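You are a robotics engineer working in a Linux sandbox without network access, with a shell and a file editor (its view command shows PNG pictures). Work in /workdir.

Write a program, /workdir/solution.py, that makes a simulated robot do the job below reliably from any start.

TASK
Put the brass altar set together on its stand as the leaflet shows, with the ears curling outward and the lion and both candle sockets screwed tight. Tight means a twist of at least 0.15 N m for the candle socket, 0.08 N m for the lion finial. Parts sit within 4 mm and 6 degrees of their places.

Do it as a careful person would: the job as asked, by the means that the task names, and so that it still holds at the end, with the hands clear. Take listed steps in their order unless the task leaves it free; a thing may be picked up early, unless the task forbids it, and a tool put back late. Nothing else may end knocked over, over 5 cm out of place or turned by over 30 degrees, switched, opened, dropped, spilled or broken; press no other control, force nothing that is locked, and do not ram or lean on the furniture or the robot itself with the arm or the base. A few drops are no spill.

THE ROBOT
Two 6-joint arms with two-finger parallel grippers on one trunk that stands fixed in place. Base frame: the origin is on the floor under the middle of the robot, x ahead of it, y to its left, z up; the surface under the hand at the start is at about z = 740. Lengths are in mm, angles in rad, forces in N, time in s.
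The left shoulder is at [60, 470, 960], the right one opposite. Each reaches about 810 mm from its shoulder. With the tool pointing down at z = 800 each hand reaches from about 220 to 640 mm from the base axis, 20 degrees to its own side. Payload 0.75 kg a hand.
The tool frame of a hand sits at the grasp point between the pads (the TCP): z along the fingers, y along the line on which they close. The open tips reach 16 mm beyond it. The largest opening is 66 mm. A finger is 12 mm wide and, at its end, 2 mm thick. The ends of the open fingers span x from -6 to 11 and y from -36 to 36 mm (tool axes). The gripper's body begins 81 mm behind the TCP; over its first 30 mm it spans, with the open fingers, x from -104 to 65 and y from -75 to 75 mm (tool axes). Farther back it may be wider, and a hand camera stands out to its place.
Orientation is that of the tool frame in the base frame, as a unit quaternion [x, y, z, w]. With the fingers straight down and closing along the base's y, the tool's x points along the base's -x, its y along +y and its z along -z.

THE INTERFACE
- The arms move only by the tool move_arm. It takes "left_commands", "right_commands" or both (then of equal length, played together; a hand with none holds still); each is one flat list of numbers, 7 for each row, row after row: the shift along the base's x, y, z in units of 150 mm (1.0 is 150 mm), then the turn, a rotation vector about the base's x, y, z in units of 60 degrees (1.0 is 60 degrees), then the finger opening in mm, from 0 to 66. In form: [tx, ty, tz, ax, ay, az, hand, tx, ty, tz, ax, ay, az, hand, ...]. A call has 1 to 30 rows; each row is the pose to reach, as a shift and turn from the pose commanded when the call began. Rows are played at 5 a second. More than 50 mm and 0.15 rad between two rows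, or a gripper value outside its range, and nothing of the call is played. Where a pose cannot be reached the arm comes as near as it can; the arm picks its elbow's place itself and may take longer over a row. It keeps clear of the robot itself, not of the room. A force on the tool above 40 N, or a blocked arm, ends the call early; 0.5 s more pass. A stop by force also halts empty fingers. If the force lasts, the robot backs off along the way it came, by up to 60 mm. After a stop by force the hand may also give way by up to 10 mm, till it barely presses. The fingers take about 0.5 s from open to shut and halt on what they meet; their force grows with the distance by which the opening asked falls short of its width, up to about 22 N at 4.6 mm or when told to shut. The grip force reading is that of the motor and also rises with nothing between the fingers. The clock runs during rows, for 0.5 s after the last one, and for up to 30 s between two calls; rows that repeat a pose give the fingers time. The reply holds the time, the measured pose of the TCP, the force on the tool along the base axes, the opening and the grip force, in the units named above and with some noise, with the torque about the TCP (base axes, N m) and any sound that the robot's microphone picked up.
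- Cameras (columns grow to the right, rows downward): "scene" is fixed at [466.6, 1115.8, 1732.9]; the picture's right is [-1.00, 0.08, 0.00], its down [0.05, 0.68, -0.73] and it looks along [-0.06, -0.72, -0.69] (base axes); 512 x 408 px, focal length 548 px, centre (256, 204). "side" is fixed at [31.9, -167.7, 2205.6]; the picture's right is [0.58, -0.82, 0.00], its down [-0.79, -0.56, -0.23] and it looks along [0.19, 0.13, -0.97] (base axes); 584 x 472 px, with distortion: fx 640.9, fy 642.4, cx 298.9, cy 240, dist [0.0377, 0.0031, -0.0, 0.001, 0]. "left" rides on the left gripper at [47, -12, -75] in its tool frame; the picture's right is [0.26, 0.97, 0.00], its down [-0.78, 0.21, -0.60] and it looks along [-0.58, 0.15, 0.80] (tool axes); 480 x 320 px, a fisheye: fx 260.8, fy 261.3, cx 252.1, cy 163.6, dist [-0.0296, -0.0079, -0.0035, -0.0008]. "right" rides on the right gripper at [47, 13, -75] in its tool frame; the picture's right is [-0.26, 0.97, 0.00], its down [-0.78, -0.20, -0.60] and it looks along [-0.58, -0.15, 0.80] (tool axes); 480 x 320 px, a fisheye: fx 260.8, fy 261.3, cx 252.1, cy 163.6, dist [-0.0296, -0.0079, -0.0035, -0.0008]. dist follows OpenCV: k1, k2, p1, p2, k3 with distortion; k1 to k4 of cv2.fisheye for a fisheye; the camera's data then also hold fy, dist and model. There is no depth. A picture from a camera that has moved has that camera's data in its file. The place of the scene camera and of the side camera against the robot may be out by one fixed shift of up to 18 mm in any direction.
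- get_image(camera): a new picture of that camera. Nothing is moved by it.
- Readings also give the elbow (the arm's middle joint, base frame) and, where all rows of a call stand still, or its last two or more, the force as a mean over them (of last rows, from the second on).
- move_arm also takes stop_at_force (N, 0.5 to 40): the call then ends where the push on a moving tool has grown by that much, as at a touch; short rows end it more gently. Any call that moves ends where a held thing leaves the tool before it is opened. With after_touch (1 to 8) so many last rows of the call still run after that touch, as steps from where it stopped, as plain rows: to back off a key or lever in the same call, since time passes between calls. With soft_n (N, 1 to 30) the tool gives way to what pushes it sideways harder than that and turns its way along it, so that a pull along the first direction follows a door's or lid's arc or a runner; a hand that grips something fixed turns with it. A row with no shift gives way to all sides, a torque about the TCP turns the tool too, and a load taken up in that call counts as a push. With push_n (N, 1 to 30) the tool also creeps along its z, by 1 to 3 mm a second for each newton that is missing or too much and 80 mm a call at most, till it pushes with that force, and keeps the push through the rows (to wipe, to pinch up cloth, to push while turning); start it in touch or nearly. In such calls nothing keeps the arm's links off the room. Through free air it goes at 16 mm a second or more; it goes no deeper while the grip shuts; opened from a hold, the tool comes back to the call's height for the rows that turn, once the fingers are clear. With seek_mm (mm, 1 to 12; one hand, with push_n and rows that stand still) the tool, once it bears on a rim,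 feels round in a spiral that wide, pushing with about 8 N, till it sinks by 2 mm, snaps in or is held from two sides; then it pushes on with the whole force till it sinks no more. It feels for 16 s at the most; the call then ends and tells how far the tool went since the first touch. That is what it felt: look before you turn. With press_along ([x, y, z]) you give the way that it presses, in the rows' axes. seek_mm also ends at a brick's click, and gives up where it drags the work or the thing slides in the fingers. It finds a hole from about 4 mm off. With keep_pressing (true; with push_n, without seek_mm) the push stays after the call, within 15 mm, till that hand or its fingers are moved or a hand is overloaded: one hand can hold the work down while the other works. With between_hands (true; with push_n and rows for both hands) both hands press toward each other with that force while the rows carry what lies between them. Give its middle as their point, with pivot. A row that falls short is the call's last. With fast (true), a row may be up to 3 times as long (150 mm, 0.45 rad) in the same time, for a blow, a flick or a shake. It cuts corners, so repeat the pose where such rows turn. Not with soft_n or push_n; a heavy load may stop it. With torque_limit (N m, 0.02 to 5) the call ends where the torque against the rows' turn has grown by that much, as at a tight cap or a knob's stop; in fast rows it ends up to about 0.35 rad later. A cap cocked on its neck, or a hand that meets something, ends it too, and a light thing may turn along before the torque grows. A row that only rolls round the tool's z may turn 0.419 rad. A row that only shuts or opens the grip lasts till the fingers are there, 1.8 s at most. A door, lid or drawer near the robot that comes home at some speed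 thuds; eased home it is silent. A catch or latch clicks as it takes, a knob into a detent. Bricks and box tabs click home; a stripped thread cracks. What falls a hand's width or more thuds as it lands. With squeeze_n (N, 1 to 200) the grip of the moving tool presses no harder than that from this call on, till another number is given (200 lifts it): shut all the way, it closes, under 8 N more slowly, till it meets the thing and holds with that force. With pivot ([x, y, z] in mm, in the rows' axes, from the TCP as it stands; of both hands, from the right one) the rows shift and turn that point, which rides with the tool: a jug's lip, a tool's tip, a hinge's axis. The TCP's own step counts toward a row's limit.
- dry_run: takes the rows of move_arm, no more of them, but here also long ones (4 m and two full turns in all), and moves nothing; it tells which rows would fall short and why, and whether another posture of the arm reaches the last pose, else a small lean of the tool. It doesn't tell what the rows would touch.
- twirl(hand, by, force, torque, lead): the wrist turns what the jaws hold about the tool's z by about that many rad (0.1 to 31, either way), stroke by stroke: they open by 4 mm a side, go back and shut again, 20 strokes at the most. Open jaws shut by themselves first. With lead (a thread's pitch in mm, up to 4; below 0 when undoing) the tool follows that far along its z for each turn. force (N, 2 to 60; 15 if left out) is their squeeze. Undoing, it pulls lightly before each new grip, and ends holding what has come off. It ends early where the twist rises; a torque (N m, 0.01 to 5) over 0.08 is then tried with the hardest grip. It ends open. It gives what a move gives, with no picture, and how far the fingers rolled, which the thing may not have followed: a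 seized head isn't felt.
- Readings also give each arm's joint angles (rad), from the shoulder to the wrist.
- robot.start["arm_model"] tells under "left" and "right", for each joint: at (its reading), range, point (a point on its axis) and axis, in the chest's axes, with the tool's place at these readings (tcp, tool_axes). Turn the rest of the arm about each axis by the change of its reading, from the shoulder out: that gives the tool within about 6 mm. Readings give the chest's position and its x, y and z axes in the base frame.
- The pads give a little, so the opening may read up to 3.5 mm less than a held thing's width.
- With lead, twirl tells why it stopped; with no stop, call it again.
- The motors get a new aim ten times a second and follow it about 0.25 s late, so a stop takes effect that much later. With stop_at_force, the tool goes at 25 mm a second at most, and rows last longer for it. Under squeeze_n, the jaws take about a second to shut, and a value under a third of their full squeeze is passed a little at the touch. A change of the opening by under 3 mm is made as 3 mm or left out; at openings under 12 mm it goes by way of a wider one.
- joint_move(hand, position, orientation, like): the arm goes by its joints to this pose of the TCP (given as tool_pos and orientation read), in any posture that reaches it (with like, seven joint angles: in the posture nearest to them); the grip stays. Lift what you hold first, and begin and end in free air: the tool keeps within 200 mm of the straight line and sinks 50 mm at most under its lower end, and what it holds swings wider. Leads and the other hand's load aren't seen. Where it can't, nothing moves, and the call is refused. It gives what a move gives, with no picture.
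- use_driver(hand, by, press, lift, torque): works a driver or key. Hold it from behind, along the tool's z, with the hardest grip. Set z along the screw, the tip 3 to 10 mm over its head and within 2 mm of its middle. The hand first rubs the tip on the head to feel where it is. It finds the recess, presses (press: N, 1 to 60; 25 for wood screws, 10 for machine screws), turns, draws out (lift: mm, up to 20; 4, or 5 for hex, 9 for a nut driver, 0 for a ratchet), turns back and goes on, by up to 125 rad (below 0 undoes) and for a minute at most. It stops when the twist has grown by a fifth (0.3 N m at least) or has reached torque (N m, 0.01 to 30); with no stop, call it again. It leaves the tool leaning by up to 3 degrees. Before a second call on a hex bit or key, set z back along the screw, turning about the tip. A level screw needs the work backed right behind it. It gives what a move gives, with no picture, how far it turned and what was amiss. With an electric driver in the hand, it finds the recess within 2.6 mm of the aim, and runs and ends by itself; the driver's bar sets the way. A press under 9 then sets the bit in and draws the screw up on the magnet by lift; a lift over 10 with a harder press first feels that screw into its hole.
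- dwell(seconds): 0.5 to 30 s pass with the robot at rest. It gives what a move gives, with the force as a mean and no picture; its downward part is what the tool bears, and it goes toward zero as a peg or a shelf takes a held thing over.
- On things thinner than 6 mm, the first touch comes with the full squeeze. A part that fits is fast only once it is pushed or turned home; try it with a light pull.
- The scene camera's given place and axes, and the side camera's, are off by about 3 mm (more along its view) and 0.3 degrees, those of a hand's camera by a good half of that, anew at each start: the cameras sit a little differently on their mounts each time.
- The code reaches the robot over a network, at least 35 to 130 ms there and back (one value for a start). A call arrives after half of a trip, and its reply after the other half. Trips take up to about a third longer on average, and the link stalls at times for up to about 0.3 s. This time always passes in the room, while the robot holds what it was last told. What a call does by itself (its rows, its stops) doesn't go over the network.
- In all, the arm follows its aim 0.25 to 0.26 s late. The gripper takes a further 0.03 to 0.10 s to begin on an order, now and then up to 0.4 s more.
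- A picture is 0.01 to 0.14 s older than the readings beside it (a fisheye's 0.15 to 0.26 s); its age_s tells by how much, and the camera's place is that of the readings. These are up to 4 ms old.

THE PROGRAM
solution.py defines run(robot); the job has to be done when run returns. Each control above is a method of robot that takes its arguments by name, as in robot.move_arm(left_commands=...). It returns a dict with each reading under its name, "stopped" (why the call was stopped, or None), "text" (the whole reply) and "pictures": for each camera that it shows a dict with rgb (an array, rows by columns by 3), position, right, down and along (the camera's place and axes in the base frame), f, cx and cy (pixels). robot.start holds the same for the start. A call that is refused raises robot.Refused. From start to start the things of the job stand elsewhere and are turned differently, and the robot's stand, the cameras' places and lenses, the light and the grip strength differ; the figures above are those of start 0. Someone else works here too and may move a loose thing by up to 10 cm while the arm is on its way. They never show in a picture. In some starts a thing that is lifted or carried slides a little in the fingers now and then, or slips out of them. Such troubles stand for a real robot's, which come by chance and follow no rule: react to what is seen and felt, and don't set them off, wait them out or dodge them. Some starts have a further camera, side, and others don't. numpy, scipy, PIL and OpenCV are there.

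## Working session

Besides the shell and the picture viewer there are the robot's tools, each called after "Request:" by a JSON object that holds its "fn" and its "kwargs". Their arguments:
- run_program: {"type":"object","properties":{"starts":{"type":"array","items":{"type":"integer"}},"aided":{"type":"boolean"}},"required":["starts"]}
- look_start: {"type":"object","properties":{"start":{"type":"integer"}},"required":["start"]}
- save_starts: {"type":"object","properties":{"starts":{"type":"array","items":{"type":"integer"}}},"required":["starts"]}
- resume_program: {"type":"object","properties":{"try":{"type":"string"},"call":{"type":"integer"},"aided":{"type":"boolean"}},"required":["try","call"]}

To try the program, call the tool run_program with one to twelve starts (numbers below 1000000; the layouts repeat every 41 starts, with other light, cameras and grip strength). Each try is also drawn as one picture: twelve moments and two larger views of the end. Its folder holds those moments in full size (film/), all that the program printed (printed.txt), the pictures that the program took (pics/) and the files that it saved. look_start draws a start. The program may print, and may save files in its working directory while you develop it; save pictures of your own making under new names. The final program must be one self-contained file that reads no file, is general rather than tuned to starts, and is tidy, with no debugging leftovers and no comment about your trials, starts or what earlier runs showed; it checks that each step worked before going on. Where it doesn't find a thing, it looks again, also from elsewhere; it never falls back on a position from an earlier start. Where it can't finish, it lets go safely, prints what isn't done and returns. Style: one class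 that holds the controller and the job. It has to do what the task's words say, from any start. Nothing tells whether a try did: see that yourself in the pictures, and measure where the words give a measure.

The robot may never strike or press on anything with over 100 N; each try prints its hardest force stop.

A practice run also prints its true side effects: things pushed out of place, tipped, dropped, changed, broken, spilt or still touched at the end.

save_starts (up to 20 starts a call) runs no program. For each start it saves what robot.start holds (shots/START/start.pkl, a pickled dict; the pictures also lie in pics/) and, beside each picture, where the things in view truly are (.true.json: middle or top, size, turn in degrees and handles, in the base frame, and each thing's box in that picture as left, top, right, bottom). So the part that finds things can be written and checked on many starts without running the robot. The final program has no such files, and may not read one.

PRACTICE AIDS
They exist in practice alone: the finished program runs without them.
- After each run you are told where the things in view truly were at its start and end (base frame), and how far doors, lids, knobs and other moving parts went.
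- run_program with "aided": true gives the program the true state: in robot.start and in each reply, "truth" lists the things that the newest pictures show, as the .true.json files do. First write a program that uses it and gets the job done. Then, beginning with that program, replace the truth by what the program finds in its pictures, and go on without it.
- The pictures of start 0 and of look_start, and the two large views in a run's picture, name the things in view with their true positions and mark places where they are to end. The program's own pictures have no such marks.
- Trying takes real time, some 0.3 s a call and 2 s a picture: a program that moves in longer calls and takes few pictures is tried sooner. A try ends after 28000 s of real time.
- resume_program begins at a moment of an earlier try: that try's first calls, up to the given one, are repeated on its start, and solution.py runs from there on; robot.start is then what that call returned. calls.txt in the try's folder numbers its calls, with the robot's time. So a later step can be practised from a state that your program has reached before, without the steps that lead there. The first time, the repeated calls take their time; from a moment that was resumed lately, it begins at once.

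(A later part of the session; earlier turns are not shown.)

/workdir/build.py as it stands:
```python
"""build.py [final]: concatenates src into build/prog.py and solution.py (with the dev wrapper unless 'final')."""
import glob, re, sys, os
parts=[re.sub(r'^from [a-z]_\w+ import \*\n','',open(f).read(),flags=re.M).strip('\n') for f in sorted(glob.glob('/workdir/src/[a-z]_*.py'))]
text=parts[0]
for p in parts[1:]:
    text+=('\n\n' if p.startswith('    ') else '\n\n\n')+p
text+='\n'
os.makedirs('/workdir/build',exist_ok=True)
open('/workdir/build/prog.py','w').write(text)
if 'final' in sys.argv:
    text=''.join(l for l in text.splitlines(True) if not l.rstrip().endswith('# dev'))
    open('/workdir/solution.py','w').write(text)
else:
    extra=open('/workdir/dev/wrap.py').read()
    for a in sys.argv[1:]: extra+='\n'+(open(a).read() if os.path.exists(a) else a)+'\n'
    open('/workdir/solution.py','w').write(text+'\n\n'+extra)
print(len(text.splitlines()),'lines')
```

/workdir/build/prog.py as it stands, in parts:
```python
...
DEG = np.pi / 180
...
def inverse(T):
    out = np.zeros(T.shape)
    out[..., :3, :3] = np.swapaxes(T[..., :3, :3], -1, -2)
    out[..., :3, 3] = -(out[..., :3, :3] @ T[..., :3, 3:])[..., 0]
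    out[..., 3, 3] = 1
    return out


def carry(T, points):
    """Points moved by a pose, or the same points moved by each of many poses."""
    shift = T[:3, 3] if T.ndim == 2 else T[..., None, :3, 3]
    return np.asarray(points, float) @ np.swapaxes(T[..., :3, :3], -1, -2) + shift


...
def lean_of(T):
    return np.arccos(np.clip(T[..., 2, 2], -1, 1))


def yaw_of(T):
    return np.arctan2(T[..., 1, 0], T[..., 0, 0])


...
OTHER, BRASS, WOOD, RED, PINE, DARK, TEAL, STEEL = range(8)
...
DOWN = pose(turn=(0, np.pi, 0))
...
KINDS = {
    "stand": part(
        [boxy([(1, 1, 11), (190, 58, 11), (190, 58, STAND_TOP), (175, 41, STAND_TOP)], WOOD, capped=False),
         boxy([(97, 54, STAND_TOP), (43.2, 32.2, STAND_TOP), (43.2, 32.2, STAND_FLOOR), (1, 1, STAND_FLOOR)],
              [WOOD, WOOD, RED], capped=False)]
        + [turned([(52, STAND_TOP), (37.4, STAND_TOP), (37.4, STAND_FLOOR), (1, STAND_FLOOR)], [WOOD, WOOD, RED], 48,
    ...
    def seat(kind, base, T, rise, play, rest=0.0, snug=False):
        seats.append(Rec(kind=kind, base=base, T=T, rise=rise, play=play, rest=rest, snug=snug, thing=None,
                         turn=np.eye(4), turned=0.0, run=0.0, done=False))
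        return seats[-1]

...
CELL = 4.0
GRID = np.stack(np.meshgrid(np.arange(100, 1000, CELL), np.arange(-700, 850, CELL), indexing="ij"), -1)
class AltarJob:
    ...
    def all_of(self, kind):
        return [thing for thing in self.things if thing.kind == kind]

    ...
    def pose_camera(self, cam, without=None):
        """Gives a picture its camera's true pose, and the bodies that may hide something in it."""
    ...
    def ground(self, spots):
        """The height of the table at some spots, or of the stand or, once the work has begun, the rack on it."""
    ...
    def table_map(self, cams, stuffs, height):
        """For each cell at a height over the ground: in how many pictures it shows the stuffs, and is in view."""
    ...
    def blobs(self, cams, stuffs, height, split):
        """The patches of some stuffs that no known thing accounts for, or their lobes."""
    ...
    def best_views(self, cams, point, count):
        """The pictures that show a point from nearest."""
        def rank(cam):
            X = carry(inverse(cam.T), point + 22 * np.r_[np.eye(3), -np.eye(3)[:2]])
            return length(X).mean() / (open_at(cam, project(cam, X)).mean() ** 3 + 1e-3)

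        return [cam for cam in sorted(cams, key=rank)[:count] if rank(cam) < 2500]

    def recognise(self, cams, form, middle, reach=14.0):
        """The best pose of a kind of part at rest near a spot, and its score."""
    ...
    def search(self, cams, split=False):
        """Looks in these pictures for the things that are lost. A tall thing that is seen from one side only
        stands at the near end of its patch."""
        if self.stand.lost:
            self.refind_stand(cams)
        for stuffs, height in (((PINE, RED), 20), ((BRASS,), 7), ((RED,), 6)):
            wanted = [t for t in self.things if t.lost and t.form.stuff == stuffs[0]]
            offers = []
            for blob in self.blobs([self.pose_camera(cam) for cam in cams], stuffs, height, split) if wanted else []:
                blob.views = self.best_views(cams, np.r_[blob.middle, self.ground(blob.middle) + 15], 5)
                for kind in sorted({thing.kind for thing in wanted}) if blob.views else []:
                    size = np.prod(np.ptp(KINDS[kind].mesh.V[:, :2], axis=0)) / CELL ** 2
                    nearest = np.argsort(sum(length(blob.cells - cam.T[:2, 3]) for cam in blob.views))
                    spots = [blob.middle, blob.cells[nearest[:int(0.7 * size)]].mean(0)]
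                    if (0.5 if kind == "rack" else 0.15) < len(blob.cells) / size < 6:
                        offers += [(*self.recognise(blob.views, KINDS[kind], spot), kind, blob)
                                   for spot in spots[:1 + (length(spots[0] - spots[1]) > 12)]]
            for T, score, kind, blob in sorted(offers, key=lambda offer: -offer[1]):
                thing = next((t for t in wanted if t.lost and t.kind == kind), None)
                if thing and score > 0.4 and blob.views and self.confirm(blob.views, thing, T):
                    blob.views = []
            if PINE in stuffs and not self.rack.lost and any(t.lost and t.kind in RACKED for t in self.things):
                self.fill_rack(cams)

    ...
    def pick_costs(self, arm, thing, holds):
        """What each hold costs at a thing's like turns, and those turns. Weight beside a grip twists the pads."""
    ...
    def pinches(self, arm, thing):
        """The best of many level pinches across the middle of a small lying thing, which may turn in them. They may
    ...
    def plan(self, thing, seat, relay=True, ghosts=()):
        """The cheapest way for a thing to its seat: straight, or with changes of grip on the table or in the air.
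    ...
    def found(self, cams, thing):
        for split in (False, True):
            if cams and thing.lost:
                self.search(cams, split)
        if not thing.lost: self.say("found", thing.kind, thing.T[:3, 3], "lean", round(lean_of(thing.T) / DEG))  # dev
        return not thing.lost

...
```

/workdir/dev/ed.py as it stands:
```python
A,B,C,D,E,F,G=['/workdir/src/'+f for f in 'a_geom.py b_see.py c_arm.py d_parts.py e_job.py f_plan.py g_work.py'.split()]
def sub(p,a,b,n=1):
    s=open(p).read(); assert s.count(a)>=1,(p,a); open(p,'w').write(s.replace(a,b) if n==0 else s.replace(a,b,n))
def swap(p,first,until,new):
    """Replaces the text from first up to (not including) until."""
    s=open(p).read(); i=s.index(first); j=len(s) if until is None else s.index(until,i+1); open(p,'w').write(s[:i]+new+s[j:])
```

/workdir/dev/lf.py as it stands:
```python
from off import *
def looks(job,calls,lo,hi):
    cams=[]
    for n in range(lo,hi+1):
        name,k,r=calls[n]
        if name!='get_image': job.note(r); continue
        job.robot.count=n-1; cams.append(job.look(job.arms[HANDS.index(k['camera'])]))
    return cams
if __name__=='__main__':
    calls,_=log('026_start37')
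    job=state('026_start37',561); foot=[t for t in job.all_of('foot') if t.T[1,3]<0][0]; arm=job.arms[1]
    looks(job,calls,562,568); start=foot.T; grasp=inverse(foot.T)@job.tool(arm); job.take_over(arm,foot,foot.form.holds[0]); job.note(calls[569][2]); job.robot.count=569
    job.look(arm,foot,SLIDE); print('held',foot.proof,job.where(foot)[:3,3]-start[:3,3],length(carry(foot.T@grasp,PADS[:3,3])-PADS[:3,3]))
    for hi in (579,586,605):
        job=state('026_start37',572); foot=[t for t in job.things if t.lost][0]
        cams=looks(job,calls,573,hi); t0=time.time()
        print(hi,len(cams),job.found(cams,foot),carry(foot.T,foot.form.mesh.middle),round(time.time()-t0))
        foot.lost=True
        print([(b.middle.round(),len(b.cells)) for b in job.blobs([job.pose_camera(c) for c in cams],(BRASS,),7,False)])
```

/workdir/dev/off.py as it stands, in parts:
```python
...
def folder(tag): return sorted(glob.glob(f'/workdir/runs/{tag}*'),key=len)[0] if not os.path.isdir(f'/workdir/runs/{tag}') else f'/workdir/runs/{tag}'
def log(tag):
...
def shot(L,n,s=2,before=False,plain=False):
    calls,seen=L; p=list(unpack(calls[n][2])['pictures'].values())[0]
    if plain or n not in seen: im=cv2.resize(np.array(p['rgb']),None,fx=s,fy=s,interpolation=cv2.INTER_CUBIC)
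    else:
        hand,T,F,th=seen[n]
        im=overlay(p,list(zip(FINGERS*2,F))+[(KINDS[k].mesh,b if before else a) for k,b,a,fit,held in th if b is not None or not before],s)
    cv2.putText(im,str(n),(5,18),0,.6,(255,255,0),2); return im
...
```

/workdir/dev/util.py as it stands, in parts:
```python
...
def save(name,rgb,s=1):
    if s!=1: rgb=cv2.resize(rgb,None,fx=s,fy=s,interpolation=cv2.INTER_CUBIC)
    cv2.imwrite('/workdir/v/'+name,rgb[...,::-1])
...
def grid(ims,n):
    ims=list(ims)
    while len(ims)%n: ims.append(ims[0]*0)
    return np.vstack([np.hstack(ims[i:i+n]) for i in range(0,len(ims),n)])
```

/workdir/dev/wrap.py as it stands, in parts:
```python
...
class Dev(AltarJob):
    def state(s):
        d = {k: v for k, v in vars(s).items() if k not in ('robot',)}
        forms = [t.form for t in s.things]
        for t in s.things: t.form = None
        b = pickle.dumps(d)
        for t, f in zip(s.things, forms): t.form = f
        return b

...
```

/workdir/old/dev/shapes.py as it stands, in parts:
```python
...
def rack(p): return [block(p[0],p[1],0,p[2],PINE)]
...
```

```bash
cd /workdir/dev; export OMP_NUM_THREADS=1; cat > t1.py <<'E'
from lf import *
tag,kind='029_start8','candle'
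txt=open(folder(tag)+'/said.txt').read(); calls,seen=log(tag)
n=int(re.findall(r'\[(\d+)\] DROP '+kind,txt)[0]); n0=min(int(m) for m in re.findall(r'== (\d+)',txt) if int(m)>n)
pics=[m for m in calls if m>n0 and calls[m][0]=='get_image']
job=state(tag,n0); th=[t for t in job.things if t.lost and t.kind==kind][0]
cams=looks(job,calls,n0+1,pics[2]); print('rack',job.rack.lost,job.rack.T[:3,3],yaw_of(job.rack.T)/DEG,carry(inverse(job.rack.T),(364,-282,764)))
for split in (0,1):
  for b in job.blobs([job.pose_camera(c) for c in cams],(RED,),6,split):
    v=job.best_views(cams,np.r_[b.middle,job.ground(b.middle)+15],5)
    T,s=job.recognise(v,KINDS[kind],b.middle); print(split,b.middle,len(b.cells),len(v),T[:3,3],lean_of(T),s)
save('a.png',grid([shot((calls,seen),m,1) for m in pics[:3]],3))
E
python t1.py; cat > t2.py <<'E'
from lf import *
for a in sys.argv[1:]:
    tag,kind=a.split(':'); tag='029_start'+tag
    txt=open(folder(tag)+'/said.txt').read(); calls,_=log(tag)
    n=int(re.findall(r'\[(\d+)\] DROP '+kind,txt)[0]); n0=min(int(m) for m in re.findall(r'== (\d+)',txt) if int(m)>n)
    pics=[m for m in calls if m>n0 and calls[m][0]=='get_image']
    job=state(tag,n0); th=[t for t in job.things if t.lost and t.kind==kind][0]
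    cams=looks(job,calls,n0+1,pics[2]); ok=job.found(cams,th)
    for t in job.all_of(kind): t.lost=t is not th
    for _ in range(2):
        seats=[s for s in job.seats if s.kind==kind and not s.done]
        leg=min((job.plan(th,s) for s in seats),key=lambda l:l.cost)
        print(a,'leg',round(leg.cost,1),leg.arm.hand,leg.hold.width,np.round(lean_of(leg.hold.T@DOWN)/DEG),'swap' if hasattr(leg,'swap') else 'relay' if leg.seat.base is None else 'direct',flush=True)
    print([job.pick_costs(arm,th,th.form.holds)[0].min() for arm in job.arms],[len(job.pinches(arm,th)) for arm in job.arms])
E
python t2.py 24:ear 0:ear 2:ear | grep -v '^\['
```

```text
rack False [ 355.77 -221.05  740.28] 79.04685625442953 [-58.29 -19.69  23.65]
24:ear leg inf left 7.5 90.0 direct
24:ear leg inf left 7.5 90.0 direct
0:ear leg 14.4 right 52 82.0 relay
0:ear leg 14.5 right 52 90.0 relay
2:ear leg 12.6 right 52 78.0 relay
2:ear leg 12.7 right 52 77.0 relay
```

View /workdir/v/a.png

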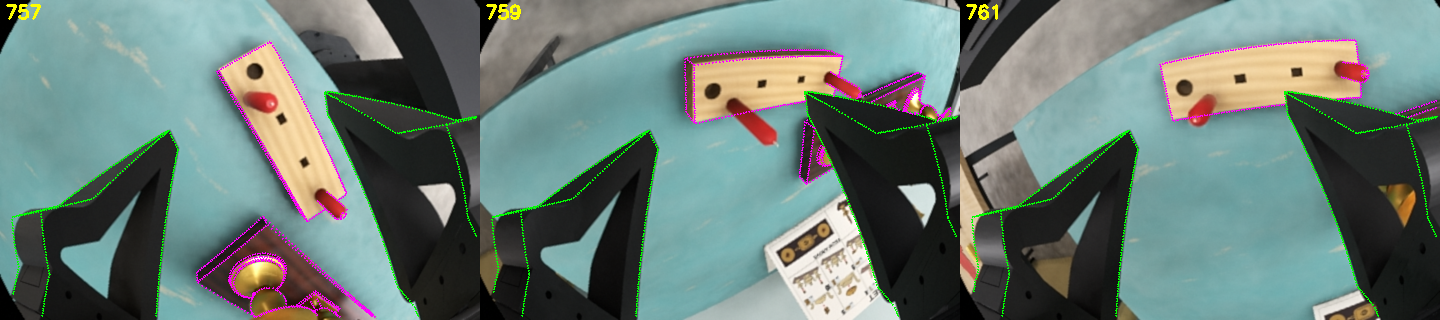

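```bash
cd /workdir/dev; export OMP_NUM_THREADS=1; cat >> t1.py <<'E'
for h in (6,12,20):
    shown,seen_=job.table_map(cams,(RED,),h); i,j=np.rint((np.array([364,-282])-GRID[0,0])/CELL).astype(int)
    print(h); print(np.c_[shown[i-4:i+5,j-4:j+5],seen_[i-4:i+5,j-4:j+5]].round(1))
E
python t1.py;  python t2.py 24:ear 0:ear | grep 'np.float'
```

```text
rack False [ 355.77 -221.05  740.28] 79.04685625442953 [-58.29 -19.69  23.65]
6
[[0.  0.  0.  0.  0.  0.  0.7 1.  1.  3.  3.  3.  3.  3.  3.  3.  3.  3. ]
 [0.  0.  0.  0.  0.  0.7 1.  1.  0.9 3.  3.  3.  3.  3.  3.  3.  3.  3. ]
 [0.  0.  0.  0.  0.7 1.  1.  1.  1.  3.  3.  3.  3.  3.  3.  3.  3.  3. ]
 [0.  0.2 0.7 0.9 1.5 1.5 1.1 1.  1.  3.  3.  3.  3.  3.  3.  3.  3.  3. ]
 [0.8 1.  0.9 1.  1.9 1.7 1.6 0.5 0.  3.  3.  3.  3.  3.  3.  3.  3.  3. ]
 [1.  1.  1.  1.  1.3 0.9 0.7 0.5 0.  3.  3.  3.  3.  3.  3.  3.  3.  3. ]
 [0.7 1.  1.  0.9 1.  0.9 0.8 0.8 0.3 3.  3.  3.  3.  3.  3.  3.  3.  3. ]
 [1.  1.  0.  0.7 0.  0.9 0.9 0.9 0.8 2.  2.  1.  3.  3.  3.  3.  3.  3. ]
 [1.  1.  0.8 0.  0.  0.  0.1 0.4 0.4 2.  2.  2.  3.  3.  3.  3.  3.  3. ]]
12
[[0.  0.  0.  0.  0.  0.  0.8 1.  1.  3.  3.  3.  3.  3.  3.  3.  3.  3. ]
 [0.  0.  0.  0.1 0.1 0.7 1.  1.  0.6 3.  3.  3.  3.  3.  3.  3.  3.  3. ]
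 [0.  0.  0.  0.2 1.  1.2 1.  1.  1.  3.  3.  3.  3.  3.  3.  3.  3.  3. ]
 [0.  0.2 0.7 1.3 2.  1.8 1.2 1.  0.9 3.  3.  3.  3.  3.  3.  3.  3.  3. ]
 [0.7 1.  1.  1.7 2.3 2.2 1.7 0.5 0.  3.  3.  3.  3.  3.  3.  3.  3.  3. ]
 [1.  1.  1.  1.  1.9 1.2 0.8 0.6 0.  3.  3.  3.  3.  3.  3.  3.  3.  3. ]
 [0.3 1.  1.  0.9 1.1 0.9 0.9 0.8 0.6 3.  3.  3.  3.  3.  3.  3.  3.  3. ]
 [1.  1.  0.9 0.8 0.  0.9 0.9 0.9 0.9 2.  2.  2.  2.  3.  3.  3.  3.  3. ]
 [1.  1.  0.7 0.  0.  0.  0.4 0.6 0.6 3.  3.  3.  3.  3.  3.  3.  3.  3. ]]
20
[[0.  0.  0.2 0.2 0.  0.  0.7 1.  1.  3.  3.  3.  3.  3.  3.  3.  3.  3. ]
 [0.  0.  0.2 0.4 0.3 0.8 1.  1.  0.  3.  3.  3.  3.  3.  3.  3.  3.  3. ]
 [0.  0.  0.1 0.6 1.6 1.5 1.1 1.  1.  3.  3.  3.  3.  3.  3.  3.  3.  3. ]
 [0.  0.1 0.8 2.1 2.5 2.3 1.4 1.  0.9 3.  3.  3.  3.  3.  3.  3.  3.  3. ]
 [0.4 1.  1.  2.2 2.7 2.6 1.9 0.8 0.  3.  3.  3.  3.  3.  3.  3.  3.  3. ]
 [1.  1.  1.  1.  2.3 1.7 0.9 0.8 0.4 3.  3.  3.  3.  3.  3.  3.  3.  3. ]
 [0.9 0.4 1.  1.  1.1 0.9 0.9 0.9 0.9 3.  3.  3.  3.  3.  3.  3.  3.  3. ]
 [1.  1.  0.9 0.9 0.  1.  0.9 0.9 0.9 3.  3.  3.  2.  3.  3.  3.  3.  3. ]
 [1.  1.  0.6 0.  0.  0.  0.8 0.9 0.  3.  3.  3.  3.  3.  3.  3.  3.  2. ]]
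[np.float64(inf), np.float64(inf)] [0, 0]
[np.float64(inf), np.float64(inf)] [0, 12]
```

```bash
cd /workdir/dev; export OMP_NUM_THREADS=1; python - <<'E'
from ed import *
sub(E,"(((PINE, RED), 20), ((BRASS,), 7), ((RED,), 6)):","(((PINE, RED), 20), ((BRASS,), 7), ((RED,), 6), ((RED,), 25)):")
E
cd ..; python build.py; cd dev; python lf2.py 8:candle 30:candle 22:candle 14:ear 3:ear 14:foot 2>&1 | grep -v '^\['; cat plan2.py | head -30
```

```text
2231 lines
8:candle 3 True [ 361.5  -281.85  799.92] rest 0 proof 1.06 [[373.0, -143.0, 781.0], [364.0, -282.0, 800.0]] 0
   leg 0.1 right 16 15.0 direct 0
30:candle 3 True [ 385.93 -274.92  775.94] rest 0 proof 0.94 [[334.0, -179.0, 781.0], [384.0, -270.0, 776.0]] 0
   leg 0.4 right 16 30.0 direct 1
22:candle 3 True [ 383.3  -238.97  775.92] rest 0 proof 0.88 [[386.0, -240.0, 776.0], [332.0, -426.0, 781.0]] 0
   leg 0.2 right 16 15.0 direct 1
14:ear 3 True [ 372.32 -391.27  742.53] rest 1 proof 0.87 [[243.0, -284.0, 787.0], [369.0, -389.0, 744.0]] 1
   leg 9.8 right 52 91.0 relay 4
3:ear 3 True [ 249.01 -193.9   787.43] rest 2 proof 0.44 [[249.0, -193.0, 787.0], [247.0, -248.0, 787.0]] 0
   leg 0.5 left 7.5 30.0 direct 0
Traceback (most recent call last):
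  File "/workdir/dev/lf2.py", line 8, in <module>
    job=state(tag,n0); th=[t for t in job.things if t.lost and t.kind==kind][0]
                          ~~~~~~~~~~~~~~~~~~~~~~~~~~~~~~~~~~~~~~~~~~~~~~~~~~^^^
IndexError: list index out of range
"""Plans all steps on real surveys (no motion)."""
from off import *
def surveyed_job(n):
    job=Off.__new__(Off); job.restore(zlib.decompress(pickle.load(open(f'/workdir/snap/sv_{n}.pkl','rb')))); job.robot=Rec(count=0,clock=0)
    job.seats=seats_on(job.things[0])
    for a in job.arms: a.q=REST*MIRROR[a.hand]; a.misses=0
    return job
STOP=os.environ.get('STOP')
def carried(job,t,leg):
    arm=leg.arm; costs,places=job.pick_costs(arm,t,t.form.holds); k=next(k for k,o in enumerate(t.form.holds) if o is leg.hold)
    P=places[costs[k].argmin()]@leg.hold.T; q0,T0=arm.q,t.T
    arm.q=job.joints(arm,raised(P,35)); t.T=inverse(P)@t.T; t.holder=arm; arm.held=t; arm.hold=leg.hold; g=arm.gap; arm.gap=leg.hold.width
    seat=leg.seat; c=job.seat_costs(arm,t,seat,[job.grip_on(t)])[0]
    if hasattr(job,'sway'): c=c+job.sway(arm,t,seat,[job.grip_on(t)],job.where(t))[0]
    seat.turn=job.turns_at(seat,t)[c.argmin()]; q=job.joints(arm,job.over(seat,t,seat.rise+20))
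    lean=lambda stops: max(lean_of(job.tool(arm,np.linspace(a,b,20))@t.T).max() for a,b in zip(stops,stops[1:]))/DEG
    spare,stops=job.route(arm,q,0)
    out=f' <{t.kind[:3]} p{lean_of(leg.hold.T@DOWN)/DEG:.0f} dw{(q-arm.q)[[3,5]].sum()/DEG:.0f} st{lean([arm.q,q]):.0f} ln{lean([arm.q,*stops]):.0f} sp{spare:.0f}>'
    arm.q,t.T,t.holder,arm.held,arm.gap=q0,T0,None,None,g
    return out
def simulate(job,limit=2.5):
    out=''; tries=0; slow=0
    while not all(s.done for s in job.seats):
        t0=time.process_time()
        kind=next(s.kind for s in job.seats if not s.done); seats=[s for s in job.seats if s.kind==kind and not s.done]
        held=next((a.held for a in job.arms if a.held),None)
        early=job.hemmed_in() if kind in('burner','foot') and not held and tries<4 else None
        t,leg=early or job.next_leg(seats); h=leg.hold if hasattr(leg,'hold') else None
        slow=max(slow,time.process_time()-t0)
        if leg.cost==np.inf: out+=f' {t.kind}:NONE'; tries=9
```

```bash
cd /workdir/runs; for s in 14 30 8 22; do echo "-- $s"; grep -E "leg ear|DROP ear|found ear|SETBACK.*ear" 029_start$s/said.txt | cut -c1-120; done
```

```text
-- 14
[90] leg ear right cost 0.25 pitch 0.0 width 7.5 
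[100] DROP ear 80 [ 308.25 -316.73  838.89] lean 12
[103] SETBACK the ear slipped out of the fingers
[110] found ear [ 397.29 -355.17  743.87] lean 91
[110] leg ear right cost 0.17 pitch 0.0 width 7.5 
[136] leg ear right cost 10.05 pitch 105.0 width 11.5 swap
[160] leg ear left cost 0.15 pitch 30.0 width 7.5 
-- 30
[144] leg ear right cost 1.27 pitch 45.0 width 7.5 
[154] DROP ear 50 [ 386.33 -261.69  783.43] lean 1
[157] SETBACK the ear slipped out of the fingers
[164] found ear [ 436.67 -287.58  744.25] lean 91
[164] leg ear right cost 4.1 pitch 45.0 width 7.5 
[197] leg ear right cost 9.56 pitch 105.0 width 11.5 swap
[220] leg ear left cost 0.13 pitch 30.0 width 7.5 
-- 8
[108] leg ear right cost 0.59 pitch 30.0 width 7.5 
[116] DROP ear 0 [ 352.78 -240.67  781.28] lean 2
[119] SETBACK the ear slipped out of the fingers
[126] found ear [ 352.04 -244.09  745.07] lean 0
[126] leg ear right cost 0.61 pitch 30.0 width 7.5 
[177] leg ear right cost 6.67 pitch 30.0 width 7.5 swap
[199] leg ear left cost 1.63 pitch 72.0 width 7.5 
-- 22
[87] leg ear right cost 0.52 pitch 30.0 width 7.5 
[97] DROP ear 0 [ 339.13 -369.71  779.12] lean 1
[100] SETBACK the ear slipped out of the fingers
[108] found ear [ 337.79 -369.08  745.06] lean 0
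[108] leg ear right cost 0.52 pitch 30.0 width 7.5 
[136] leg ear right cost 6.06 pitch 60.0 width 7.5 
```

```bash
cd /workdir
python build.py
```

```text
2231 lines
```

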